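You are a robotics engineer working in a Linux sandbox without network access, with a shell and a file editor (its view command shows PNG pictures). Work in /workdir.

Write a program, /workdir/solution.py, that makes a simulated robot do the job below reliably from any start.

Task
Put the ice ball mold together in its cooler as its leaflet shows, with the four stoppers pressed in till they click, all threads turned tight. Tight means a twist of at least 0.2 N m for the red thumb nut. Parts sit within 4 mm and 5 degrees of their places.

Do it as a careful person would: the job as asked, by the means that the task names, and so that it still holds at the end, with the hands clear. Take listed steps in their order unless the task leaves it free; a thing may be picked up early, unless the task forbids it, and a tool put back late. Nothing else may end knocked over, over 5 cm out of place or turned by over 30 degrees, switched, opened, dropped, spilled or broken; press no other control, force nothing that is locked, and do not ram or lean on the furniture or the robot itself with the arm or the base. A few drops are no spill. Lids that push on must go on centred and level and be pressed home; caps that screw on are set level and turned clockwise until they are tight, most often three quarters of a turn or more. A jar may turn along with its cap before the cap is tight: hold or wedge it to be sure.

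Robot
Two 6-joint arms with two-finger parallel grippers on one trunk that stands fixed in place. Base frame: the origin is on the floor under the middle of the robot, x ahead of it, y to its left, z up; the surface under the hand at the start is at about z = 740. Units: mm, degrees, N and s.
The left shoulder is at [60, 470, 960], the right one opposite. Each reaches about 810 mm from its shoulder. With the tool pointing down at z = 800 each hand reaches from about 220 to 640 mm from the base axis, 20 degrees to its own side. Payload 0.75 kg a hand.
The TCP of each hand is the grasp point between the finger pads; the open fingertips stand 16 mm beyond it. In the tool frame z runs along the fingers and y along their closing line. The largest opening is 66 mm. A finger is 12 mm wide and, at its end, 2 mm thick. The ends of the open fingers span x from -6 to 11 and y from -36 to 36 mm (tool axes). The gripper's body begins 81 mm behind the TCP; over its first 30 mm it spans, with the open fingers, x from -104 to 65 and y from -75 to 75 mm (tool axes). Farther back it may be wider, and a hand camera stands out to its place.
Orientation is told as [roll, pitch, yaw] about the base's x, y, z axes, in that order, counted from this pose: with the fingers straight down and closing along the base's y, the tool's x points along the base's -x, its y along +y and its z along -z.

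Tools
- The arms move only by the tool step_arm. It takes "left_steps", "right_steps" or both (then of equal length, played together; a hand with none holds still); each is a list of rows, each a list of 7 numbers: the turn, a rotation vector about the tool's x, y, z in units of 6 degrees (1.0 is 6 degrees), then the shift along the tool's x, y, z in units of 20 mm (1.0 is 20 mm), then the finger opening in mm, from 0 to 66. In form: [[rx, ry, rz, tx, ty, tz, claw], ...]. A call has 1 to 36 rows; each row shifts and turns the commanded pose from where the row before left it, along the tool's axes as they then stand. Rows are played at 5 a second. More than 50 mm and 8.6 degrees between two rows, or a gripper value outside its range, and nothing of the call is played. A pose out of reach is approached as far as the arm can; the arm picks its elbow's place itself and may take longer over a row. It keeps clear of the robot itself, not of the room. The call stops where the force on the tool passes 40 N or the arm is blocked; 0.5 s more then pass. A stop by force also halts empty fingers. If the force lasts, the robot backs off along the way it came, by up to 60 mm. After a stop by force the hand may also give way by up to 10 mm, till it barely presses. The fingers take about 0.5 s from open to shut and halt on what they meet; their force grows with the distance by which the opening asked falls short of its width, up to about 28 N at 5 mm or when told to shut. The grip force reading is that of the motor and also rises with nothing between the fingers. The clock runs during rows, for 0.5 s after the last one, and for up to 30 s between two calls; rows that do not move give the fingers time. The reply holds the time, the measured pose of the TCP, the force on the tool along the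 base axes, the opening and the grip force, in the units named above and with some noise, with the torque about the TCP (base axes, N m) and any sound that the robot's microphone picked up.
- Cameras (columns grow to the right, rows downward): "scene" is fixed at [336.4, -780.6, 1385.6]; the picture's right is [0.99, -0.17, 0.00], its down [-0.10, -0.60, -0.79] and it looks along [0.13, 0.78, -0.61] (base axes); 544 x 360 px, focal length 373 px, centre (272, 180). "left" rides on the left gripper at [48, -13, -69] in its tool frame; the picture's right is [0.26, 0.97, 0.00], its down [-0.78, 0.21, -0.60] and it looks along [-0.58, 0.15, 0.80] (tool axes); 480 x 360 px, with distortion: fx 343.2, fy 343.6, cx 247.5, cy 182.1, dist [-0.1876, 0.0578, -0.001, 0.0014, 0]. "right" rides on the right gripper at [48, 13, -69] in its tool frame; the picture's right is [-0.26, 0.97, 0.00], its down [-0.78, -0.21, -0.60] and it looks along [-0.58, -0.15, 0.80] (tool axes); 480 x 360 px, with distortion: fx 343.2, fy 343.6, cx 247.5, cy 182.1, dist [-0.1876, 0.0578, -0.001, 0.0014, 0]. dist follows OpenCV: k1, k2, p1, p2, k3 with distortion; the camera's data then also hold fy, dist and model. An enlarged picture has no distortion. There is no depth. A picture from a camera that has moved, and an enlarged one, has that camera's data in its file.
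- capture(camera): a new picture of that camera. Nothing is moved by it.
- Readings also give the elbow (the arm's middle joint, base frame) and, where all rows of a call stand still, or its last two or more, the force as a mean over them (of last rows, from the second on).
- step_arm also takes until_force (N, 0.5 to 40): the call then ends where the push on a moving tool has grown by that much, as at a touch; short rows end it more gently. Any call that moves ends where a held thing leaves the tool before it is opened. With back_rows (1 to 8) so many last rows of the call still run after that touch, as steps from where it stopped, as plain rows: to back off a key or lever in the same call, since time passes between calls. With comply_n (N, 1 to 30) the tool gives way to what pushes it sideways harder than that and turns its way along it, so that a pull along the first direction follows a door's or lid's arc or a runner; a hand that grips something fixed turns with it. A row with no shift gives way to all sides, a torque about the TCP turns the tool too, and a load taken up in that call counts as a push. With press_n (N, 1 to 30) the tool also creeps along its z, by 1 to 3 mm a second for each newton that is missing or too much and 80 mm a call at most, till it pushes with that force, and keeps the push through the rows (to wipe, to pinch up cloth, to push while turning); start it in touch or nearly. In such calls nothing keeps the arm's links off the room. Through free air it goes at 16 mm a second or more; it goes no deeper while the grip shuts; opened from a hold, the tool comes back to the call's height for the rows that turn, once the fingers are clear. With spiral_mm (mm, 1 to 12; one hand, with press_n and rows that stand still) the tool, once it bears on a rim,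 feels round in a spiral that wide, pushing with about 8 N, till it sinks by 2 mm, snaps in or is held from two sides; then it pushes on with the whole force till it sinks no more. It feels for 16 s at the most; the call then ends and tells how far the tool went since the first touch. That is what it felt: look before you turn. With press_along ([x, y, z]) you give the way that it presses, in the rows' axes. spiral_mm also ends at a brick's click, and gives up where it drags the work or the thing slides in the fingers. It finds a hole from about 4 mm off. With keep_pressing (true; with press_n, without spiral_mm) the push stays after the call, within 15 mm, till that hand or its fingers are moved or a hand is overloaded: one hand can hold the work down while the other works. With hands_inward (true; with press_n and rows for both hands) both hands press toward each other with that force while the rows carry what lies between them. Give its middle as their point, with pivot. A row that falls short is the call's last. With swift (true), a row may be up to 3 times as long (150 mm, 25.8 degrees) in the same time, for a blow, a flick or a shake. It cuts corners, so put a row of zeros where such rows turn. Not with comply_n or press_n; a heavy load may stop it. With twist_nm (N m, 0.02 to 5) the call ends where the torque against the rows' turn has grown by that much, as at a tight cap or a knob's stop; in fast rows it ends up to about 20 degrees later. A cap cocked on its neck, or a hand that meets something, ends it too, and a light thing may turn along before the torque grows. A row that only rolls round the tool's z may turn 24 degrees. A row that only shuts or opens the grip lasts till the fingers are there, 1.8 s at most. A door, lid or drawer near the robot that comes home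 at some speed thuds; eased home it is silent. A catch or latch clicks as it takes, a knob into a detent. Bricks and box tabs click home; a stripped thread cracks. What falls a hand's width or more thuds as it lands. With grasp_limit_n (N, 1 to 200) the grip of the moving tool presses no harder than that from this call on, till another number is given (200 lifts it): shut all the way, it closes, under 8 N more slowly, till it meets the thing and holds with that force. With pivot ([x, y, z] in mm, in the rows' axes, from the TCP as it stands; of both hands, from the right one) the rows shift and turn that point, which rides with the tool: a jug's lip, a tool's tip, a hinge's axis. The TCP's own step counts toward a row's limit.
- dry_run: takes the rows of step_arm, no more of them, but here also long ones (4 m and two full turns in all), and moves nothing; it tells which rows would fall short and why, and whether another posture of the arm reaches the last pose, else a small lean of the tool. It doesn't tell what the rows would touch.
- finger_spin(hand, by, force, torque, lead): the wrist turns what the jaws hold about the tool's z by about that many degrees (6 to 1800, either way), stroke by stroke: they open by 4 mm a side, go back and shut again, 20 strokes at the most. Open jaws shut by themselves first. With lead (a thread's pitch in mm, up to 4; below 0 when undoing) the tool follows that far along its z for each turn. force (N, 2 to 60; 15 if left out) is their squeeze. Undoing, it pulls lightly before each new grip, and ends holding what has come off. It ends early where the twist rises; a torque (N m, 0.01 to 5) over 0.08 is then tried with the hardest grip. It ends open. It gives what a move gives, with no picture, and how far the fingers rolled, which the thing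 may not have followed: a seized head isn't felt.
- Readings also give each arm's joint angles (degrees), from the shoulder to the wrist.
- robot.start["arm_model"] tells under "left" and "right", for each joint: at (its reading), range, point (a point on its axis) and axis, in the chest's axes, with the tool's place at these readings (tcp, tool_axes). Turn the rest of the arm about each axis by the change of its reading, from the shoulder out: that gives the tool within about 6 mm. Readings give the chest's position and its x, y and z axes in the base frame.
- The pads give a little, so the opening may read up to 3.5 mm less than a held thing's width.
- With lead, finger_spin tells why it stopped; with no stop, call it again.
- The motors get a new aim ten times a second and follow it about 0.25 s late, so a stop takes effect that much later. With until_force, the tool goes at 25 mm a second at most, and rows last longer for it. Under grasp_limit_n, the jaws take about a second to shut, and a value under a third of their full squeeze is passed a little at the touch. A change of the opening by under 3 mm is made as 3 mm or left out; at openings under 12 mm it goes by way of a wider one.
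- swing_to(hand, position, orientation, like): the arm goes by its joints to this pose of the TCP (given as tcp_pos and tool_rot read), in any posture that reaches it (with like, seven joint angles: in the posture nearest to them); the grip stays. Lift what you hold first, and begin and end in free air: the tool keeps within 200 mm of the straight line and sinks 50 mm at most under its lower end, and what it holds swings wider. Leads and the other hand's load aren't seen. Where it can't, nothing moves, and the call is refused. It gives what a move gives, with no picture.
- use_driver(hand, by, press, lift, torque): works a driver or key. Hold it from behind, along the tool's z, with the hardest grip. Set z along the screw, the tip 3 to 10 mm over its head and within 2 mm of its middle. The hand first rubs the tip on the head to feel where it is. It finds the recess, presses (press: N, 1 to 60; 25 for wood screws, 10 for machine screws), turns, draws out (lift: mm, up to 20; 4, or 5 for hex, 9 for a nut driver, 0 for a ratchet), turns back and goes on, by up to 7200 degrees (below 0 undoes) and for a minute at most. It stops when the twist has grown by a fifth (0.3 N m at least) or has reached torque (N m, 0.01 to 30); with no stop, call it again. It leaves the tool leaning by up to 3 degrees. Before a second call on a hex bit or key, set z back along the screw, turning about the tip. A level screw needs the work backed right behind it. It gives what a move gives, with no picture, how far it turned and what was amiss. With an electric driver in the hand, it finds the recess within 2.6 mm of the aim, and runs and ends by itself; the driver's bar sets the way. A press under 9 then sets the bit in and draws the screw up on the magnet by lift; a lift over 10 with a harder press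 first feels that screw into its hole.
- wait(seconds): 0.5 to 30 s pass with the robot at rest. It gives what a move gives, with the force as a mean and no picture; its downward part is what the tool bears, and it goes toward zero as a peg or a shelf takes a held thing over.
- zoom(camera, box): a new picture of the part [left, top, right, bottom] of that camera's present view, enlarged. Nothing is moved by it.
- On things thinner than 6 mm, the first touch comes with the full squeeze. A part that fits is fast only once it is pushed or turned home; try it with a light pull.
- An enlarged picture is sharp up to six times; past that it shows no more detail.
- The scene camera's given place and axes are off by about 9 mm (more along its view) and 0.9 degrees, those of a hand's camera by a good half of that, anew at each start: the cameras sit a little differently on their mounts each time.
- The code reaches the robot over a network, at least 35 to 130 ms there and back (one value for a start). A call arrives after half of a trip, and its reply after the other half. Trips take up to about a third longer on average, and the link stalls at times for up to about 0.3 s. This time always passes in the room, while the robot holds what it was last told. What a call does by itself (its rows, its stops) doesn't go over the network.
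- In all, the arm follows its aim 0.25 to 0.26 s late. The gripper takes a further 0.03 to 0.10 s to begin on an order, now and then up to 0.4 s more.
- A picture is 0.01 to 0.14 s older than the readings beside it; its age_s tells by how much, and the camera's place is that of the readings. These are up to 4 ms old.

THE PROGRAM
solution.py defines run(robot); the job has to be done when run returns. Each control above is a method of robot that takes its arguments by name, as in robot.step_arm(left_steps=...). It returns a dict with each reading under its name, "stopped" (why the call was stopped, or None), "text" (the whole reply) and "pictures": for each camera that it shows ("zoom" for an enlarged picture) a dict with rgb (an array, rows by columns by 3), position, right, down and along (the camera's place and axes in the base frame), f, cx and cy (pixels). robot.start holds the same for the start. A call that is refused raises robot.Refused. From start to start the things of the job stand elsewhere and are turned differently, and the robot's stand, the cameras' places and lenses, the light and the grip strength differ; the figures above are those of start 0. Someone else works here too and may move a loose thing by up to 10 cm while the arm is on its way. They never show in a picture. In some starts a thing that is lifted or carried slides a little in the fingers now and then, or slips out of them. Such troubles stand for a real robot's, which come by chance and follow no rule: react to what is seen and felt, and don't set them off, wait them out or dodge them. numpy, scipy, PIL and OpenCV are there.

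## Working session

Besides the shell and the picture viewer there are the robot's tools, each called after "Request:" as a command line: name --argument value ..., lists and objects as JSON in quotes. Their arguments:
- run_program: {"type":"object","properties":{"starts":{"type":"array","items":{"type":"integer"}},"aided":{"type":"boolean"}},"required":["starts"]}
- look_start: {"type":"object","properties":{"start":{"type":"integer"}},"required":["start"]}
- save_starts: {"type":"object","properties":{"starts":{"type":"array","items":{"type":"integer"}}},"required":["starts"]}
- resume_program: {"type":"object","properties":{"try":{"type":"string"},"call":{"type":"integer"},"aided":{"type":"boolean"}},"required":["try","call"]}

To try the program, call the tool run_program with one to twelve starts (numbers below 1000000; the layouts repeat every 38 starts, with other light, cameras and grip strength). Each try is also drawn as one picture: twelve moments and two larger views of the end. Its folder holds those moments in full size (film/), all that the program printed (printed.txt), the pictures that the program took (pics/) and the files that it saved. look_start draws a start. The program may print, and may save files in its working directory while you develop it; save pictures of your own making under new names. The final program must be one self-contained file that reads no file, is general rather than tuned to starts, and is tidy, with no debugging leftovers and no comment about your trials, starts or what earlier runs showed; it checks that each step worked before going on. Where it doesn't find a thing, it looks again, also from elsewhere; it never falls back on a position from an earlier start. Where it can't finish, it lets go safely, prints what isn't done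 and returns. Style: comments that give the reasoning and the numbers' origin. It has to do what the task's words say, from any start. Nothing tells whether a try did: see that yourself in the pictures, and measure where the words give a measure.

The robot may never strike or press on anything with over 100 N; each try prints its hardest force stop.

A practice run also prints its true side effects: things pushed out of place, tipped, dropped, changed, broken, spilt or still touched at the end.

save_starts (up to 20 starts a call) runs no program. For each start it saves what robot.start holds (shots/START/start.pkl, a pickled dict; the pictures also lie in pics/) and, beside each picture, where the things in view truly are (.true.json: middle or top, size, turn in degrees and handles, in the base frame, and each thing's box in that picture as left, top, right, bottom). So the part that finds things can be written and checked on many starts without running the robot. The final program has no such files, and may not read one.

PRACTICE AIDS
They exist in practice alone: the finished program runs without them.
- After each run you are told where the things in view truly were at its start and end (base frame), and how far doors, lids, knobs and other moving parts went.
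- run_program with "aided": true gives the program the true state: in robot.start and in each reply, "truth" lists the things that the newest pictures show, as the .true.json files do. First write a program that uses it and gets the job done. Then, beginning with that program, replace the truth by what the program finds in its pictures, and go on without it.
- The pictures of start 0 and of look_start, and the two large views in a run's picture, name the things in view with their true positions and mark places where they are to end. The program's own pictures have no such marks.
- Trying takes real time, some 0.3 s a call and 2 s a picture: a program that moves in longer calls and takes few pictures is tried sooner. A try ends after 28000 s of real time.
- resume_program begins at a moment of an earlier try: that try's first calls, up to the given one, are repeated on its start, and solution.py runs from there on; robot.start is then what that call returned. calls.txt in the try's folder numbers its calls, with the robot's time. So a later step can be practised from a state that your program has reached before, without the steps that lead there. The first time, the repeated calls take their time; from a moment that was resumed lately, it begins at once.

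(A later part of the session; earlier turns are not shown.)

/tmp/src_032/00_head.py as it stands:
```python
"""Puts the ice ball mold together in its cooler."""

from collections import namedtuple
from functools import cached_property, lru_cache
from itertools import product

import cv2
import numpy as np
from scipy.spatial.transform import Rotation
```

```bash
cd /workdir/dev; wc -l src/*; cat build.sh; cat src/00_head.py src/10_geom.py src/20_kin.py
```

```text
    11 src/00_head.py
    94 src/10_geom.py
    62 src/20_kin.py
   133 src/30_shape.py
   141 src/35_kinds.py
   332 src/40_view.py
   449 src/50_world.py
   291 src/60_arm.py
   190 src/70_survey.py
   262 src/80_plan.py
   183 src/85_handle.py
   135 src/87_fasten.py
   224 src/90_job.py
  2507 total
# usage: build.sh [experiment.py]; dev solution.py is a stub that imports dev/lib.py
cd /workdir/dev; cat src/*.py dbg.py shim.py $1 > lib.py
printf 'import sys\nsys.path.insert(0,"/workdir/dev")\nfrom lib import run\n' > ../solution.py
"""Puts the ice ball mold together in its cooler."""

from collections import namedtuple
from contextlib import suppress
from functools import cached_property, lru_cache
from itertools import product

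import cv2
import numpy as np
from scipy.spatial.transform import Rotation

# ----------------------------------------------------------------------------
# Poses. All are 4x4 matrices; lengths are in mm and angles in degrees.
# ----------------------------------------------------------------------------

RAD = np.pi / 180
UP = np.array([0.0, 0.0, 1.0])
norm = np.linalg.norm


def pose(position=(0, 0, 0), rotvec=(0, 0, 0)):
    T = np.eye(4)
    T[:3, :3] = cv2.Rodrigues(np.asarray(rotvec, float) * RAD)[0]
    T[:3, 3] = position
    return T


def frame(x, y, z, origin=(0, 0, 0)):
    T = np.eye(4)
    T[:3] = np.column_stack([x, y, z, origin])
    return T


def rot_x(angle):
    return pose(rotvec=(angle, 0, 0))


def rot_y(angle):
    return pose(rotvec=(0, angle, 0))


def rot_z(angle):
    return pose(rotvec=(0, 0, angle))


def inv(T):
    out = np.eye(4)
    out[:3, :3] = T[:3, :3].T
    out[:3, 3] = -T[:3, :3].T @ T[:3, 3]
    return out


def apply(T, points):
    return np.asarray(points, float) @ T[:3, :3].T + T[:3, 3]


def rotvec_of(T):
    return Rotation.from_matrix(T[:3, :3]).as_rotvec() / RAD


def nudged(T, step):
    """T shifted by step[:3] and turned about its own origin by step[3:], in outer axes."""
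    out = pose(rotvec=step[3:]) @ T
    out[:3, 3] = T[:3, 3] + step[:3]
    return out


def difference(A, B):
    """The step for which nudged(B, step) is A."""
    return np.concatenate([A[:3, 3] - B[:3, 3], rotvec_of(A @ inv(B))])


def carried(offset):
    """The matrix that retells a small step about one point as the step of a point at offset."""
    out = np.eye(6)
    out[:3, 3:] = np.cross(np.eye(3), offset).T * RAD
    return out


def turned(T):
    """The matrix that retells a small step in T's axes in the outer axes."""
    return np.kron(np.eye(2), T[:3, :3])


def raised(T, height):
    return pose((0, 0, height)) @ T


def unit(v):
    return v / np.maximum(norm(v, axis=-1, keepdims=True), 1e-9)


def wrap(angle, period=360.0):
    return (angle + period / 2) % period - period / 2


def heading(v):
    return np.arctan2(v[1], v[0]) / RAD


def lean_of(T):
    """The angle between a pose's z axis and the vertical."""
    return np.arccos(np.clip(T[2, 2], -1, 1)) / RAD


# ----------------------------------------------------------------------------
# The arm. Lengths and ranges are those of robot.start["arm_model"]; the left
# arm's waist and roll joints count the other way round.
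# ----------------------------------------------------------------------------

SIDE = {"left": 1, "right": -1}
SHOULDER = {hand: np.array([60.0, 470.0 * s, 960.0]) for hand, s in SIDE.items()}
UPPER_ARM, ELBOW_CRANK, FOREARM, WRIST_TO_TCP = 305.85, 11.23, 300.0, 199.8
JOINT_LOW = np.array([-175.0, -104.0, 2.0, -175.0, -105.0, -175.0])
JOINT_HIGH = np.array([175.0, 70.0, 178.0, 175.0, 126.0, 175.0])
JOINT_AXIS = (2, 1, 1, 0, 1, 0)
FINGERS_DOWN = rot_y(180)
LINKS = (np.eye(4), rot_y(ELBOW_CRANK - 90), pose((UPPER_ARM, 0, 0), (0, -ELBOW_CRANK, 0)),
         pose((FOREARM, 0, 0)), np.eye(4), np.eye(4))
FLANGE = pose((WRIST_TO_TCP, 0, 0), (0, 90, 0))


def forward(hand, q):
    """The tool's pose and its Jacobian (mm and degrees for each degree of a joint)."""
    T = pose(SHOULDER[hand])
    axes, points = np.zeros((6, 3)), np.zeros((6, 3))
    for j, (link, axis) in enumerate(zip(LINKS, JOINT_AXIS)):
        T = T @ link @ pose(rotvec=np.eye(3)[axis] * q[j])
        axes[j], points[j] = T[:3, axis], T[:3, 3]
    T = T @ FLANGE
    return T, np.vstack([np.cross(axes, T[:3, 3] - points).T * RAD, axes.T])


def weight_torques(q, T, J):
    """N m about each joint, with the arm's mass lumped at the elbow, the wrist and the TCP."""
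    elbow = UPPER_ARM * np.sin((q[1] + ELBOW_CRANK) * RAD) * np.eye(6)[1]
    wrist = -(carried(-WRIST_TO_TCP * T[:3, 2]) @ J)[2] / RAD
    return 9.81e-3 * (0.8 * elbow + 0.82 * wrist - 0.36 * J[2] / RAD)


def wrist_of(hand, T):
    """From the shoulder to the point where the three wrist axes meet."""
    return T[:3, 3] - WRIST_TO_TCP * T[:3, 2] - SHOULDER[hand]


def inverse(hand, T):
    """Joint angles with the elbow up and the wrist bent down; a stretched arm if too far."""
    w = wrist_of(hand, T)
    d = min(norm(w), UPPER_ARM + FOREARM - 1e-6)
    bend = np.arccos((d * d - UPPER_ARM ** 2 - FOREARM ** 2) / (2 * UPPER_ARM * FOREARM))
    rise = np.arctan2(w[2], norm(w[:2])) + np.arcsin(FOREARM * np.sin(bend) / d)
    q = [heading(w), 90 - rise / RAD - ELBOW_CRANK, bend / RAD + ELBOW_CRANK]
    W = inv(rot_z(q[0]) @ rot_y(q[1] + q[2] - 90)) @ T @ inv(FLANGE)
    return np.array(q + [np.arctan2(W[1, 0], -W[2, 0]) / RAD,
                         np.arccos(np.clip(W[0, 0], -1, 1)) / RAD,
                         np.arctan2(W[0, 1], W[0, 2]) / RAD])


def tool_pose(position, azimuth, lean=0.0, roll=0.0):
    """Fingers down, their tips leaning toward the azimuth, then rolled about their own axis."""
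    return pose(position) @ rot_z(azimuth) @ rot_y(-lean) @ FINGERS_DOWN @ rot_z(roll)


def bearing(hand, position):
    return heading(np.asarray(position)[:2] - SHOULDER[hand][:2])
```

```bash
cd /workdir/dev; cat src/80_plan.py
```

```text
# ----------------------------------------------------------------------------
# Choosing a hand and a grip.
# ----------------------------------------------------------------------------

# The pads close on a point at `height` on the part's axis, `depth` behind the fingertips. The
# part is `width` thick there, and gives by up to `give` under the `force`, of which 200 means
# all there is. The hand may pitch about the closing line by up to `pitch`, and that line lies
# across the part's axis unless the grip is `endwise`.
Grip = namedtuple("Grip", "height depth width opening pitch force give endwise", defaults=(200, 0, False))
GRIPS = {COOLER: Grip(40, 8, 12.6, 34, 45),     # by a wall
         PAN: Grip(19, 8, 11.2, 30, 40),        # by its tab
         CARRIER: Grip(26, 8, 13.2, 30, 35),    # by its post
         CUP: Grip(24, 4, 56, 63, 30, 12, 15),
         DOME: Grip(38.5, 4, 16, 28, 35),       # by its neck
         PLATE: Grip(17.5, 7, 11.4, 24, 40),    # by its tab
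         NUT: Grip(11, 5, 25.8, 36, 30),
         STOPPER: Grip(16.5, 4, 16, 24, 180, 200, 5),
         HOOD: Grip(112, 7, 31.4, 50, 35)}      # by its knob
# These serve only to lay a part down in a handier way.
SPARE_GRIPS = {CUP: Grip(17, 4, 56, 65, 180, 12, 15),
               DOME: Grip(11, 4, 56, 65, 180, 12, 15),
               NUT: Grip(10.5, 4, 25.8, 36, 180),
               STOPPER: Grip(11.5, 3, 23, 32, 40, endwise=True)}
COOLER_WALL = 78.7

# Where both hands reach into the cooler nearly upright, if the table comes that near.
WORKPLACE = np.array([345.0, 20.0])

# The arm takes the thing from the pose `start` to `goal`, with the tool at `hold` in its axes.
Plan = namedtuple("Plan", "cost arm thing grip hold start goal")


def hold_of(grip, pitch):
    """The tool's pose in a part's axes."""
    return (pose(UP * grip.height) @ rot_x(90 * grip.endwise) @ rot_y(-pitch) @ FINGERS_DOWN
            @ pose((-PADS[0], 0, grip.depth - FINGERTIP)))


def backed(T, distance):
    return T @ pose((0, 0, -distance))


def crowding(room):
    """The cost of a clearance. As a last resort a fingertip may wedge in where 2 mm are lacking."""
    return 4 / min(room, 20) - 0.2 if room > 0.5 else 10 - 4 * room if room > -2 else np.inf


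@lru_cache(maxsize=None)
def holds_of(kind, grip, pitch):
    """The holds with some pitch, each with the cost of how near the part itself comes to the hand."""
    fingers = np.vstack([finger_skin(grip.opening, side, grip.width) for side in (1, -1)])
    skin = np.vstack([fingers[fingers[:, 2] <= FINGERTIP - 25], *HAND_BODY])
    spins = range(0, kind.period, 15) if kind in (CARRIER, HOOD) else (0,)
    holds = [rot_z(spin) @ hold_of(grip, pitch) for spin in spins]
    return [(crowding(kind.shape.distance(apply(hold, skin)).min()), hold) for hold in holds]


def nearest_twin(kind, T, like):
    """Of the poses in which a kind looks as at T, the one that is turned most like another."""
    R = inv(T) @ like
    yaw = heading((R[0, 0] + R[1, 1], R[1, 0] - R[0, 1]))
    return T @ rot_z(yaw - wrap(yaw, kind.period) if kind.period else yaw)


class Planner:
    """Weighs grips by the strain on the arm and by the room that they leave."""

    def __init__(self, world, arms):
        self.world, self.arms = world, arms

    def cheapest(self, arm, thing, grip, options, limit):
        """Takes (extra cost, tool poses, result) options; returns the best (cost, result)."""
        best = (limit, None)
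        rated = [(extra + max(arm.strain(poses[0]), arm.strain(poses[-1])), poses, result)
                 for extra, poses, result in options if extra < limit]
        for cost, poses, result in sorted(rated, key=lambda one: one[0]):
            if cost >= best[0]:
                break
            for T in poses:
                skin = arm.skin(T, (grip.opening, grip.width - grip.give), False)
                room, lowest = self.world.room(skin, (thing,)), skin[skin[:, 2].argmin()]
                cost += np.inf if room < 0.5 and lowest[2] < self.world.ground(lowest) else crowding(room)
                if cost >= best[0]:
                    break
            else:
                best = (cost, result)
        return best

    @staticmethod
    def twins(kind, T, hold):
        """The poses that look like T and leave the hand above the part, each with a cost.

        Pads that don't close level would first push the part into the table.
        """
        for twin in (T @ rot_z(yaw) for yaw in range(0, 360, kind.period or 15)):
            tool = twin @ hold
            if tool[2, 2] < -0.4:
                yield 30 * tool[2, 1] ** 2, tool, twin

    def best_pick(self, arm, thing, grip, hold, limit):
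        options = [(cost, [T, backed(T, 12), backed(T, 35), raised(T, 20)], twin)
                   for cost, T, twin in self.twins(thing.kind, thing.pose, hold)]
        return self.cheapest(arm, thing, grip, options, limit)

    def best_put(self, arm, thing, grip, hold, goals, entry, limit):
        options = [(extra + cost, [T, raised(T, entry + 15)], twin) for extra, goal in goals
                   for cost, T, twin in self.twins(thing.kind, goal, hold)]
        return self.cheapest(arm, thing, grip, options, limit)

    def transfer(self, thing, grip, goals, entry, best=None):
        """A better Plan, if there is one, that takes a thing to a goal from `entry` mm above it.

        `goals` holds a list of (cost, pose) for each arm.
        """
        for arm in self.arms:
            def slant(pitch):
                leans = (0, 0) if grip.endwise else (lean_of(thing.pose), lean_of(goals[arm][0][1]))
                return sum((abs(pitch) - lean) ** 2 for lean in leans) / 40 ** 2

            holds = [(slant(pitch) + cost, hold) for pitch in range(-grip.pitch, grip.pitch + 1, 5)
                     if goals[arm] and slant(pitch) < 6 for cost, hold in holds_of(thing.kind, grip, pitch)]
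            for cost, hold in sorted(holds, key=lambda one: one[0]):
                limit = (best.cost if best else 40) - cost
                if limit <= 0:
                    break
                pick_cost, start = self.best_pick(arm, thing, grip, hold, limit)
                put_cost, goal = self.best_put(arm, thing, grip, hold, goals[arm] * (start is not None),
                                               entry, limit - pick_cost)
                if goal is not None:
                    best = Plan(cost + pick_cost + put_cost, arm, thing, grip, hold, start, goal)
        return best

    def to_seat(self, things, seat):
        """The best Plan that brings one of some things straight to a seat, or None."""
        best, goals = None, dict.fromkeys(self.arms, [(0, raised(seat.pose(), seat.stop / 2))])
        for thing in things:
            best = self.transfer(thing, GRIPS[seat.kind], goals, seat.entry, best)
        return best

    def free_spots(self, arm, thing):
        """The three handiest upright poses for laying a thing down, clear of the cooler's lane, with costs."""
        world, kind, cooler = self.world, thing.kind, self.world.all(COOLER)[0].pose[:3, 3]
        # Small parts get room to lie any way round, and to roll a little.
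        outer = kind.radius + (16 if kind in SMALL_PARTS else 3)
        rings = [kind.body.outline(radius)[0][::3] for radius in np.arange(outer, 4, -12)]
        ignored, options, spots = [thing] + world.all(*BOARDS), [], []
        for yaw in (0, 90) if kind.period else (0,):
            half_x, half_y, _ = apply(rot_z(yaw), rings[0]).max(axis=0)
            for x, y in product(np.arange(world.front + max(half_x, 60), world.rear, 10),
                                np.arange(world.right_end, world.left_end - half_y + 30, 10)):
                point = np.array([x, y, TABLE])
                cost = ((norm((point - SHOULDER[arm.hand])[:2]) - 450) / 90) ** 2 + norm(point - cooler) / 300
                if cost < 5 and abs(y - cooler[1]) > COOLER.radius + half_y + 25:
                    options.append((cost, x, y, yaw))
        for cost, x, y, yaw in sorted(options):
            if len(spots) > 2 and cost + 1.5 > spots[2][0]:
                break
            T = pose((x, y, world.ground((x, y, TABLE))), UP * yaw)
            area = apply(T, np.vstack(rings))
            if (world.ground(area) == T[2, 3]).all():
                room = world.room_from_things(area + UP * 6, ignored, world.room(area + UP * 20, ignored))
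                if room > 3:
                    spots = sorted(spots + [(cost + 30 / room, T)], key=lambda one: one[0])
        return spots[:3]

    @staticmethod
    def resting_poses(arm, kind, spots, rest):
        """Poses with costs. A part on its side has to lie so that it can be taken slantwise from its top."""
        tilt, height = rest
        if not tilt:
            return spots
        poses = [(cost, raised(T, height) @ rot_z(way) @ rot_y(tilt) @ pose(-kind.shape.middle))
                 for cost, T in spots for way in range(0, 360, 30)]
        poses = [(cost + 2 * min(arm.strain(T @ hold_of(GRIPS[kind], 60) @ rot_z(flip)) for flip in (0, 180)), T)
                 for cost, T in poses]
        return sorted(poses, key=lambda one: one[0])[:4]

    def to_free_spot(self, things):
        """The best Plan that lays one of some things down where it is easy to take, or None."""
        kind, best = things[0].kind, None
        for rest in kind.rests:
            for thing in things:
                goals = {arm: self.resting_poses(arm, kind, self.free_spots(arm, thing), rest)
                         for arm in self.arms}
                for grip in {GRIPS[kind], SPARE_GRIPS.get(kind, GRIPS[kind])}:
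                    best = self.transfer(thing, grip, goals, 10, best)
            if best or kind is STOPPER:
                return best
        return None

    def put_aside(self, arm):
        """The best pose in which to lay down what a hand holds, or None."""
        thing = arm.load
        spots = self.free_spots(arm, thing)
        goals = [goal for rest in thing.kind.rests for goal in self.resting_poses(arm, thing.kind, spots, rest)]
        return self.best_put(arm, thing, arm.load_grip, inv(thing.pose), goals, 10, 60)[1]

    def awkwardness(self, x, y):
        """A cost for working with the cooler's middle at a point, and the rods side by side along y."""
        def strain(arms, aside, height, leans):
            point = (x, y + aside, TABLE + height)
            return min(arm.strain(tool_pose(point, bearing(arm.hand, point), lean))
                       for arm in arms for lean in leans)

        # The right hand carries the hood above the rods, and the left one brings the nuts.
        # To turn a nut, one of them has to stand upright over it.
        right, left = self.arms
        cost = strain([right], 0, 265, (15, 32))
        for aside in (ROD_AT[0], -ROD_AT[0]):
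            cost += strain([left], aside, 170, (0, 25)) + strain(self.arms, aside, 165, (0,))
        too_near_the_edge = max(self.world.front + COOLER.radius + 10 - x, 0)
        return cost + (too_near_the_edge / 12) ** 2 + (norm(WORKPLACE - (x, y)) / 100) ** 2

    def way_between(self, things):
        """The cost of the best place that the cooler can slide to between some things, and the way there."""
        cooler = self.world.all(COOLER)[0]
        points = np.vstack([apply(thing.pose, thing.shape.point[::3]) for thing in things])
        (x0, y0, z), half = cooler.pose[:3, 3], COOLER.radius
        left, spans, best = points[:, 1] > y0, [], (np.inf, 0, y0)
        for x in np.arange(x0, min(self.world.front + half - 25, x0 - 1), -5):
            abreast = abs(points[:, 0] - x) < half + 10
            low = points[abreast & ~left, 1].max(initial=-300) + half
            high = points[abreast & left, 1].min(initial=300) - half
            margin = min(12, (high - low) / 2)
            if margin < 3:
                break
            spans.append((x, low + margin, high - margin))
            for y in np.linspace(*spans[-1][1:], int((high - low - 2 * margin) / 10) + 1):
                best = min(best, (self.awkwardness(x, y), len(spans), y))
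        cost, count, y = best
        square = nearest_twin(COOLER, np.eye(4), cooler.pose)
        return cost, [pose((x, np.clip(y, low, high), z)) @ square for x, low, high in spans[:count]]

    def lane(self):
        """The way for the cooler, and the parts that are worth clearing out of it first."""
        world = self.world
        parts = [thing for thing in world.known() if thing.kind in PARTS[1:]]
        cost, way = self.way_between(world.all(*BOARDS) + parts)
        free_cost, free_way = self.way_between(world.all(*BOARDS))
        obstacles = [thing for thing in parts if any(
            COOLER.body.radius_of(apply(inv(T) @ thing.pose, thing.shape.point[::3])).min() < COOLER.radius + 4
            for T in free_way)]
        return way, obstacles if cost > free_cost + 3 else []

    def slide(self, way):
        """The best Plan that takes the cooler by a wall and along that way, or None."""
        cooler, best = self.world.all(COOLER)[0], None
        options = []
        for wall, aside, flip, pitch in product(range(0, 360, 90), (0, -40, 40), (0, 180), range(-45, 46, 5)):
            hold = rot_z(wall) @ pose((aside, COOLER_WALL, 0)) @ rot_z(flip) @ hold_of(GRIPS[COOLER], pitch)
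            T = cooler.pose @ hold
            # A pull that misses the middle would twist the wall in the fingers.
            lever = T[1, 3] - cooler.pose[1, 3]
            options.append(((pitch / 30) ** 2 + (lever / 45) ** 2,
                            [T, backed(T, 35)] + [U @ hold for U in way[4::8] + way[-1:]], hold))
        for arm in self.arms:
            cost, hold = self.cheapest(arm, cooler, GRIPS[COOLER], options, best.cost if best else 40)
            if hold is not None:
                best = Plan(cost, arm, cooler, GRIPS[COOLER], hold, cooler.pose, way[-1])
        return best
```

```bash
cd /workdir/dev; cat src/85_handle.py
```

```text
# ----------------------------------------------------------------------------
# Taking and setting down.
# ----------------------------------------------------------------------------

# Somebody may move a thing by up to 10 cm. These (x, y, yaw) cover that for the cooler.
FAR_SHIFTS = [(x, y, yaw) for x, y in product(range(-90, 91, 30), repeat=2) for yaw in (-20, 0, 20)
              if np.hypot(x, y) < 115]


class Handler:
    """Picks and places under the eyes of both cameras."""

    def __init__(self, world, arms):
        self.world, self.arms = world, arms

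    def confirm(self, arm, thing, point, width):
        """Looks at a thing, and allows for more and more of a shift until it is seen."""
        glance = arm.look(point, width)
        group = self.world.stack() if thing.kind is COOLER else [thing]
        before = self.world.cov.copy()
        for scale in (2, 5):
            if not thing.seen:
                self.world.shake(group, scale * (SLIDE if thing.holder else 2 * NUDGE))
                glance.track(thing)
        if not thing.seen:
            self.world.cov = before
        return thing.seen

    def take(self, plan):
        """Closes a hand on a thing, checking on the way that nobody has moved it."""
        world, arm, thing, grip = self.world, plan.arm, plan.thing, plan.grip

        def grasp():
            return nearest_twin(thing.kind, thing.pose, plan.start) @ plan.hold

        arm.opening = WIDE_OPEN
        arm.travel(arm.pulled_in(backed(grasp(), 60 + thing.kind.radius)))
        for back in (22 + grip.depth, None):
            if not self.confirm(arm, thing, world.middle(thing), 3 * thing.shape.reach + 20):
                thing.misses = 3
            if thing.lost or norm(difference(grasp(), plan.start @ plan.hold)) > 12:
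                raise Setback(f"the {thing} isn't where it was")
            if back:
                arm.opening = float(grip.opening)
                arm.glide(backed(grasp(), back), 12, rest=2)
        play = (grip.opening - grip.width) / 2
        arm.settle(backed(grasp(), 18 + grip.depth), min(play / 3, 1.2))
        arm.glide(grasp(), 5)
        arm.settle(grasp(), 1.0, tries=2)
        arm.grip(0, grip.force)
        say('   took', thing, 'gap', arm.gap, difference(arm.pose, grasp()))
        if not grip.width - grip.give - 4.5 < arm.gap < grip.width + 2.5:
            thing.misses, thing.may_have_tipped = 3, thing.kind is not COOLER
            raise Setback(f"the fingers didn't close on the {thing}")
        # The pads centre the part and square it along their closing line.
        ideal = inv(plan.hold)
        shift = carried(PADS - ideal[:3, 3]) @ difference(inv(arm.pose) @ grasp() @ ideal, ideal)
        local = nudged(ideal, carried(ideal[:3, 3] - PADS) @ (shift * (1, 0, 1, 0, 1, 0)))
        world.put(thing, local, SLIDE, holder=arm.hand)
        arm.load, arm.load_grip = thing, grip
        if grip.give:
            # The pads themselves give by 1.3 mm.
            thing.shape = Shape(*thing.shape.sweeps, squash=min((arm.gap + 1.3) / grip.width, 1))

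    def check_load(self, arm):
        """Measures anew how the part lies in the fingers."""
        thing = arm.load
        self.world.shake([thing], SLIDE)
        before = thing.pose
        seen = self.confirm(arm, thing, self.world.middle(thing), 2.6 * thing.shape.reach + 10)
        say('   load', thing, seen, 'gap', arm.gap, difference(thing.pose, before))
        if arm.gap < 5:
            raise Setback(f"the {thing} slipped out of the fingers")

    def lift(self, arm):
        """Raises a part straight out of its place, and above all that is round it in the cooler."""
        world, height = self.world, 22
        if world.covers(world.stack()[0], world.middle(arm.load)):
            top = max(thing.pose[2, 3] + thing.shape.height for thing in world.stack())
            height = max(height, top + 6 - apply(world.where(arm.load), arm.load.shape.point)[:, 2].min())
        arm.glide(arm.pulled_in(raised(arm.pose, height)), 6, rest=2)
        self.check_load(arm)

    def watch(self, arm):
        """Posts the idle hand at its own side of the cooler, to see what the load hides."""
        point = self.world.all(COOLER)[0].pose[:3, 3] + UP * 80
        T = next(arm.viewpoints(point, 400, slant=55, roll=0), None)
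        if T is None:
            arm.park()
        elif norm(difference(T, arm.pose)) > 30:
            arm.opening = WIDE_OPEN
            arm.travel(T)

    def compare(self, arm, thing, place):
        """Has both cameras look at a part and its place; tells whether one saw the part."""
        point = (self.world.middle(thing) + place) / 2
        width = 2.4 * thing.shape.reach + norm(self.world.middle(thing) - place) + 15
        seen = set()
        for one in (arm.other, arm):
            one.look(point, width)
            seen |= {other for other in self.world.things if other.seen}
            say('    ', one.hand, 'sees', thing.seen, sum(t.seen for t in self.world.stack()), '/', len(self.world.stack()))
        if not seen & set(self.world.stack()) and arm.other.look().follow_stack(FAR_SHIFTS):
            raise Setback("the cooler has been moved")
        return thing in seen

    def insert(self, plan, seat):
        """Lowers the held part into a seat. Where it stands up on a rim, it lifts and aims anew."""
        world, arm, thing = self.world, plan.arm, plan.thing

        def target(height):
            return raised(nearest_twin(thing.kind, seat.pose(), plan.goal) @ inv(thing.pose), height)

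        arm.travel(arm.pulled_in(target(seat.entry + 22)))
        self.watch(arm.other)
        self.check_load(arm)
        self.compare(arm, thing, seat.pose()[:3, 3])
        for attempt in range(5):
            arm.glide(target(seat.entry + 4))
            arm.settle(target(seat.entry + 4), 1.2, thing.pose[:3, 3])
            world.shake([thing], SLIDE * (1 if attempt else 0.3))
            self.compare(arm, thing, seat.pose()[:3, 3])
            arm.settle(target(seat.entry + 3), seat.play, thing.pose[:3, 3])
            say('   above', difference(world.where(thing), target(seat.entry + 3) @ thing.pose))
            if self._descend(arm, seat, target):
                return
            world.jostle()
            arm.glide(raised(arm.pose, 4))
        raise Setback(f"the {thing} doesn't go into its place")

    def _descend(self, arm, seat, target):
        """Goes down in short steps, so that the soft arm never presses more than a few newtons."""
        first = seat.entry - 3.5
        for height in np.linspace(first, seat.stop, int(max(first - seat.stop, 0) / 12) + 2):
            for push in (0, 3, 6):
                arm.glide(target(height), 3, push=push)
                lag = arm.pose[2, 3] - target(height)[2, 3]
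                say('   down', round(height, 1), push, difference(self.world.where(arm.load), target(height) @ arm.load.pose))
                if lag < (1.8 if height > seat.stop else -1):
                    break
            if lag > 1.8:
                return height + lag < seat.stop + seat.drop
        return True

    def set_down(self, arm, goal):
        """Lays the held part on a free spot."""
        thing = arm.load
        arm.travel(arm.pulled_in(raised(goal @ inv(thing.pose), 25)))
        self.check_load(arm)
        T = goal @ inv(thing.pose)
        arm.glide(raised(T, 6), 6)
        arm.settle(raised(T, 6), 1.2)
        arm.glide(T, 3, push=2)
        self.let_go(arm)
        if not self.confirm(arm, thing, self.world.middle(thing), 3 * thing.shape.reach + 20):
            thing.misses, thing.may_have_tipped = 3, True

    def give_up_for_lost(self, arm):
        """Notes that a part has left the fingers; it will lie about straight below them."""
        world, thing = self.world, arm.load
        T = world.where(thing)
        T = raised(T, world.first_hit(T[:3, 3] + UP * 10, -UP)[2] - T[2, 3])
        world.put(thing, T, (15, 15, 10, 15, 15, 15))
        thing.shape, thing.misses, thing.may_have_tipped = thing.kind.shape, 3, True
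        arm.load = None

    def let_go(self, arm, back=30):
        """Opens the fingers a little, and fully once they are drawn off far enough for that."""
        thing, arm.load = arm.load, None
        if thing:
            self.world.put(thing, self.world.where(thing), (2, 2, 2, 3, 3, 2))
            thing.shape = thing.kind.shape
        arm.grip(arm.load_grip.opening if thing else max(arm.opening, min(arm.gap + 10, WIDE_OPEN)))
        ways = [arm.pulled_in(raised(backed(arm.pose, back / 2), up)) for up in np.arange(back / 2, 90, 10)]
        arm.glide(next((T for T in ways if self.world.room(arm.skin(T, (arm.gap, WIDE_OPEN), False), ()) > 5),
                       ways[-1]))
        arm.grip(WIDE_OPEN)

    @staticmethod
    def back_off(arm):
        arm.glide(arm.pulled_in(raised(arm.pose, 25)), 12)
```

```bash
cd /workdir/dev; cat src/87_fasten.py src/90_job.py
```

```text
# ----------------------------------------------------------------------------
# Turning the nuts and pressing the stoppers.
# ----------------------------------------------------------------------------

# A nut sinks by 1 mm a turn. The wrist's own friction reads about 0.05 N m, so a reading of
# 0.3 leaves a margin over the 0.2 N m that the task calls tight.
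THREAD_PITCH, TIGHT_READING = 1.0, 0.3

# The middle of the shut fingers' ends, in tool axes.
TIP = np.array([3.85, 0.0, FINGERTIP])


class Fastener:
    """Works on parts that are in their seats, with a hand that stands upright over them."""

    def __init__(self, world, arms, handler):
        self.world, self.arms, self.handler = world, arms, handler

    @staticmethod
    def over(arm, thing, height, roll, point, lean=0):
        """The tool pose that puts a point of the tool at a height on a part's axis."""
        place = thing.pose[:3, 3] + UP * height
        return tool_pose(place, bearing(arm.hand, place), lean, roll) @ pose(-np.asarray(point))

    def approach(self, seat, opening, height, rolls, point, leans=(0,)):
        """Brings the arm that reaches best over a seat; returns it and its pose for any roll."""
        thing = seat.thing

        def cost(option):
            arm, lean = option
            return (lean / 5) ** 2 + max(arm.strain(raised(self.over(arm, thing, height, roll, point, lean), up))
                                         for roll in rolls for up in (0, 15))

        arm, lean = best = min(product(self.arms, leans), key=cost)
        if cost(best) == np.inf:
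            raise Setback(f"no hand can stand upright over the {thing}")

        def place(roll=rolls[0]):
            return self.over(arm, thing, height, roll, point, lean)

        self.handler.watch(arm.other)
        arm.opening = float(opening)
        arm.travel(arm.pulled_in(raised(place(), 25)))
        self.height_of(arm, seat)
        arm.settle(arm.pulled_in(raised(place(), 25)), 3.0)
        return arm, place

    def height_of(self, arm, seat):
        """Measures how far a part still stands above its place."""
        thing = seat.thing
        self.world.jostle()
        self.world.shake([thing], (0.3, 0.3, 1, 0.3, 0.3, 1))
        if not self.handler.compare(arm, thing, seat.pose()[:3, 3]):
            self.handler.confirm(arm, thing, self.world.middle(thing), 120)
        say('   height', thing, seat.miss(thing))
        return seat.miss(thing)[1]

    def run_down(self, seat):
        """Spins a nut down its rod in a light grip, to just short of the plate.

        A nut that bore on the plate before the other one is down would tip it. The last joint's
        axis runs near the edge of the pads, where a round thing gets squeezed out. So the nut
        is taken deep, where they are wider, and 1 mm off the axis, which the carrier's play allows.
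        """
        opening = GRIPS[NUT].opening
        arm, place = self.approach(seat, opening, 19.5, (-150, 150), (1, 0, 0))
        heights = [seat.miss(seat.thing)[1]]
        arm.glide(raised(place(), -heights[-1]), 5)
        while heights[-1] > 0.6 and not (len(heights) > 3 and heights[-4] - heights[-1] < 0.6):
            angle = min(300, 360 * (heights[-1] - 0.2) / THREAD_PITCH)
            arm.settle(raised(place(), -heights[-1]), 0.7)
            arm.grip(0, 8)
            arm.roll(angle)
            arm.grip(opening)
            arm.roll(-angle)
            heights.append(self.height_of(arm, seat))
        self.handler.back_off(arm)
        if heights[-1] > 2:
            raise Setback("the thumb nut doesn't run down its rod")

    def wrench(self, seat):
        """One stroke on a nut in the hardest grip; tells whether it was tight from the start.

        On a tight nut the pads slip from flute to flute at about 0.5 N m, which the thread
        bears. A nut that only sticks for a moment doesn't keep the twist up for long.
        """
        rolls, twists = range(-60, 45, 8), []
        arm, place = self.approach(seat, GRIPS[NUT].opening, 19, (rolls[0], rolls[-1]), (2.5, 0, 0))
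        arm.glide(place(), 5)
        arm.settle(place(), 0.5)
        arm.grip(0)
        tight = False
        for roll in rolls[1:]:
            arm.glide(place(roll), rest=0, push=2)
            twists.append(arm.twist)
            tight = len(twists) >= 6 and np.median(twists[-6:]) > 0.18 and max(twists[-6:]) > TIGHT_READING
            if tight:
                break
        say('   wrench', np.array(twists))
        arm.grip(GRIPS[NUT].opening)
        self.handler.back_off(arm)
        return tight and len(twists) == 6

    def tighten(self, seats):
        """Takes the nuts in turn until each holds, since one gets slack as the other draws down."""
        holding = 0
        for seat in seats * 10:
            holding = holding + 1 if self.wrench(seat) else 0
            if holding == len(seats):
                return
        raise Setback("the thumb nuts don't get tight")

    def press(self, seat):
        """Pushes a part home with the shut fingertips, harder and harder until it clicks.

        The hood goes home without a click, so it gets the whole push.
        """
        arm, place = self.approach(seat, 0, seat.kind.shape.height, (0,), TIP, leans=range(0, 21, 5))
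        arm.glide(raised(place(), 6), 5)
        arm.settle(raised(place(), 6), 0.8)
        arm.heard.clear()
        # A push fit takes up to 25 N, and about three quarters of the push arrive.
        with suppress(Setback):
            for push in range(6, 55, 6):
                arm.glide(place(), 3, push=push)
                say('   press', push, difference(arm.pose, place())[:3], arm.reply[arm.hand + '_ft_force'])
                if arm.heard or arm.reply[arm.hand + "_ft_force"][2] > 31:
                    break
        self.handler.back_off(arm)
        arm.grip(WIDE_OPEN)
        # A loose stopper stands 1.3 mm higher than one that is home, and a loose hood 3 mm.
        if self.height_of(arm, seat) > (1.0 if arm.heard or seat.kind is HOOD else 0.55):
            raise Setback(f"the {seat.kind} doesn't go home")


# ----------------------------------------------------------------------------
# The job, in the leaflet's order.
# ----------------------------------------------------------------------------


class Seat:
    """A part's place, counted from the part that it sits on.

    The part first meets the others `entry` mm above the place, where it may be `play` mm off
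    to the side. The hand lowers it to `stop` mm above the place, but may let go of it `drop` mm
    before that, since it is past the rim by then.
    """

    def __init__(self, kind, under, offset, entry, play, drop=0.0, stop=0.0):
        self.kind, self.under, self.offset = kind, under, offset
        self.entry, self.play, self.drop, self.stop = entry, play, drop, stop
        self.thing = None

    def pose(self):
        """Level, and with x along the rods."""
        return self.under.taken_pose() @ pose(self.offset)

    def miss(self, thing):
        """How far a part lies aside of the place, above it, and turned from it."""
        step = difference(nearest_twin(self.kind, thing.pose, self.pose()), self.pose())
        return np.array([norm(step[:2]), step[2], norm(step[3:])])

    def holds(self, thing):
        """Well within the task's 4 mm and 5 degrees. Nuts and stoppers get straight when fastened."""
        return (abs(self.miss(thing)) < (2.5, 2.5 + self.stop, 8 if self.stop else 3.5)).all()

    def taken_pose(self):
        T = self.thing.pose
        if self.under:
            T = nearest_twin(self.kind, T, self.pose())
        return pose(T[:3, 3], UP * heading(T[:, 0]))


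def leaflet(cooler):
    """The seats in the order of the leaflet's steps, beginning with the cooler itself."""
    base = Seat(COOLER, None, None, 0, 0)
    base.thing = cooler
    pan = Seat(PAN, base, (0, 0, 10), 46, 0.7, 12)
    carrier = Seat(CARRIER, base, (0, 0, 40), 16, 0.7, 6)
    cups = [Seat(CUP, carrier, (sx * MOLD_AT[0], sy * MOLD_AT[1], 1), 5, 0.5, 2.8)
            for sx, sy in product((-1, 1), repeat=2)]
    domes = [Seat(DOME, cup, (0, 0, 29), 7, 0.5, 3.3) for cup in cups]
    plate = Seat(PLATE, carrier, (0, 0, 61), 21, 0.5, 5)
    nuts = [Seat(NUT, carrier, (s * ROD_AT[0], 0, 66.4), 15.6, 0.4, 3, stop=9) for s in (1, -1)]
    stoppers = [Seat(STOPPER, dome, (0, 0, 36), 9, 0.4, 2.5, stop=4) for dome in domes]
    hood = Seat(HOOD, base, (0, 0, 48), 82, 0.7, 3, stop=3)
    return [base, pan, carrier, *cups, *domes, plate, *nuts, *stoppers, hood]


class Job:
    def __init__(self, robot):
        self.world = World()
        self.arms = [Arm(robot, self.world, hand) for hand in ("right", "left")]
        self.arms[0].other, self.arms[1].other = self.arms[::-1]
        self.seats, self.workplace = [], None
        self.team()

    def team(self):
        self.survey = Survey(self.world, self.arms)
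        self.planner = Planner(self.world, self.arms)
        self.handler = Handler(self.world, self.arms)
        self.fastener = Fastener(self.world, self.arms, self.handler)

    def look_round(self, _):
        world = self.world
        if not self.seats:
            self.survey.first_look()
            self.seats = leaflet(world.all(COOLER)[0])
        self.survey.find(PARTS, world.all(SOCKET)[2].pose[:3, 3])

    def loose(self, kind):
        """The parts of a kind that are still to be seated, after a search for those that are lost."""
        world = self.world
        lost = world.missing(kind, UP)
        if lost:
            self.survey.find((kind,), (world.all(SOCKET)[2] if lost.pose is None else lost).pose[:3, 3])
        things = [thing for thing in world.all(kind) if not (thing.lost or thing.seated)]
        if not things:
            raise DeadEnd(f"no {kind} is to be found")
        return things

    def pick_up(self, plan):
        arm, cooler = plan.arm, self.seats[0].thing
        say('plan', plan.thing, arm.hand, round(plan.cost, 1), plan.thing.pose[:3, 3], round(lean_of(plan.thing.pose)), 'lean', round(180 - lean_of(plan.start @ plan.hold)), round(180 - lean_of(plan.goal @ plan.hold)), 'to', plan.goal[:3, 3], plan.grip.endwise)
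        if min(SIDE[arm.hand] * (T[1, 3] - cooler.pose[1, 3]) for T in (plan.start, plan.goal)) < -70:
            arm.other.park()
        else:
            self.handler.watch(arm.other)
        self.handler.take(plan)
        self.handler.lift(arm)

    def move_aside(self, things):
        """Lays one of these down where it is out of the way and easy to take."""
        plan = self.planner.to_free_spot(things)
        if not plan:
            for thing in things:
                thing.misses, thing.may_have_tipped = 3, True
            raise Setback(f"no hand gets at the {things[0]}")
        self.pick_up(plan)
        self.handler.set_down(plan.arm, plan.goal)

    def fetch_cooler(self, _):
        """Slides the cooler to where both hands reach into it."""
        world, (cooler,) = self.world, self.loose(COOLER)
        for _ in range(4):
            way, obstacles = self.planner.lane()
            if not obstacles:
                break
            self.move_aside([min(obstacles, key=lambda thing: thing.kind.radius)])
        plan = way and self.planner.slide(way)
        if not plan:
            raise Setback("the cooler can't be brought nearer")
        arm = plan.arm
        arm.other.park()
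        self.handler.take(plan)
        stations = [arm.pose] + [raised(T @ inv(cooler.pose), 0.5) for T in way]
        arm.play([world.joints_for(arm.hand, T) for A, B in zip(stations, stations[1:])
                  for T in between(A, B, 7)], rest=1)
        arm.settle(stations[-1], 2.0)
        self.handler.let_go(arm, 50)
        arm.bias[:] = 0
        T = nearest_twin(COOLER, cooler.pose, rot_z(90))
        world.put(cooler, pose((*T[:2, 3], TABLE), UP * heading(T[:, 0])), (3, 3, 0.3, 0.1, 0.1, 2))
        arm.view(world.middle(cooler), 350)
        if not self.handler.confirm(arm, cooler, None, None):
            cooler.misses = 3
            raise Setback("the cooler hasn't come along")
        self.workplace = cooler.pose
        say('   cooler at', cooler.pose[:3, 3], heading(cooler.pose[:, 0]), 'front', world.front)

    def fill(self, seat):
        """Brings a part into a seat. One that lies awkwardly is first laid down in a better way."""
        world, handler, cooler = self.world, self.handler, self.seats[0].thing
        if world.stack() == [cooler] and (cooler.lost or norm(difference(cooler.pose, self.workplace)) > 12):
            self.fetch_cooler(None)
        for stage in range(4):
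            things = self.loose(seat.kind)
            # What has fallen into the cooler would be in the way of the others.
            things = [thing for thing in things if world.covers(cooler, world.middle(thing))] or things
            if seat.holds(things[0]):
                return self.book(seat, things[0])
            plan = self.planner.to_seat(things, seat)
            if plan and plan.cost < 12 + 15 * stage:
                break
            self.move_aside(things)
        else:
            raise Setback(f"no hand can bring a {seat.kind} to its place")
        arm, thing = plan.arm, plan.thing
        self.pick_up(plan)
        handler.insert(plan, seat)
        handler.let_go(arm)
        world.jostle()
        world.shake([thing], (0, 0, seat.stop / 3, 0, 0, 0))
        if not handler.compare(arm, thing, seat.pose()[:3, 3]):
            thing.misses, thing.may_have_tipped = 3, True
        say('   rests', thing.lost, seat.miss(thing))
        if thing.lost or not seat.holds(thing):
            raise Setback(f"the {thing} doesn't sit in its place")
        return self.book(seat, thing)

    def book(self, seat, thing):
        seat.thing, thing.seated, thing.covered = thing, True, seat.kind is PAN
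        self.world.assume(thing, nearest_twin(thing.kind, seat.pose(), thing.pose),
                          (0.8, 0.8, 99 if seat.stop else 0.3, 0.3, 0.3, 1), seat.under.thing)

    def free_hands(self):
        """After a setback: lays down what is still held, and opens the fingers clear of all things."""
        for arm in sorted(self.arms, key=lambda one: not one.load):
            if arm.load and arm.load.kind is not COOLER:
                arm.play([], rest=5)
                goal = self.planner.put_aside(arm) if arm.gap > 5 else None
                if goal is None:
                    self.handler.give_up_for_lost(arm)
                else:
                    self.handler.lift(arm)
                    self.handler.set_down(arm, goal)
            if arm.opening < WIDE_OPEN:
                self.handler.let_go(arm)

    def steps(self):
        """What there is to do: for each step its name, its method and what that takes."""
        yield "finding the parts", self.look_round, None
        yield "fetching the cooler", self.fetch_cooler, None
        nuts, stoppers = ([seat for seat in self.seats if seat.kind is kind] for kind in SMALL_PARTS)
        for seat in self.seats[1:]:
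            yield f"setting a {seat.kind} in its place", self.fill, seat
            if seat in nuts:
                yield "running a thumb nut down", self.fastener.run_down, seat
            if seat is nuts[-1]:
                yield "tightening the thumb nuts", self.fastener.tighten, nuts
            for one in stoppers if seat is stoppers[-1] else [seat] * (seat.kind is HOOD):
                yield f"pressing a {seat.kind} home", self.fastener.press, one

    def attempt(self, action, subject, tries=7):
        """Does a step, and after a setback frees the hands and begins it anew."""
        for count in range(tries):
            try:
                if count:
                    self.free_hands()
                return action(subject)
            except Setback as trouble:
                say("SETBACK", trouble)
                if count == tries - 1 or isinstance(trouble, DeadEnd):
                    raise


def run(robot):
    job = Job(robot)
    for name, action, subject in job.steps():
        try:
            job.attempt(action, subject)
        except Setback as trouble:
            print(f"Not done: {name}, and the steps after it: {trouble}.")
            break
    else:
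        print("The mold is together and the hood is on the cooler.")
    for arm in job.arms:
        with suppress(Setback):
            job.attempt(lambda one: job.free_hands() or one.park(), arm, tries=3)
```

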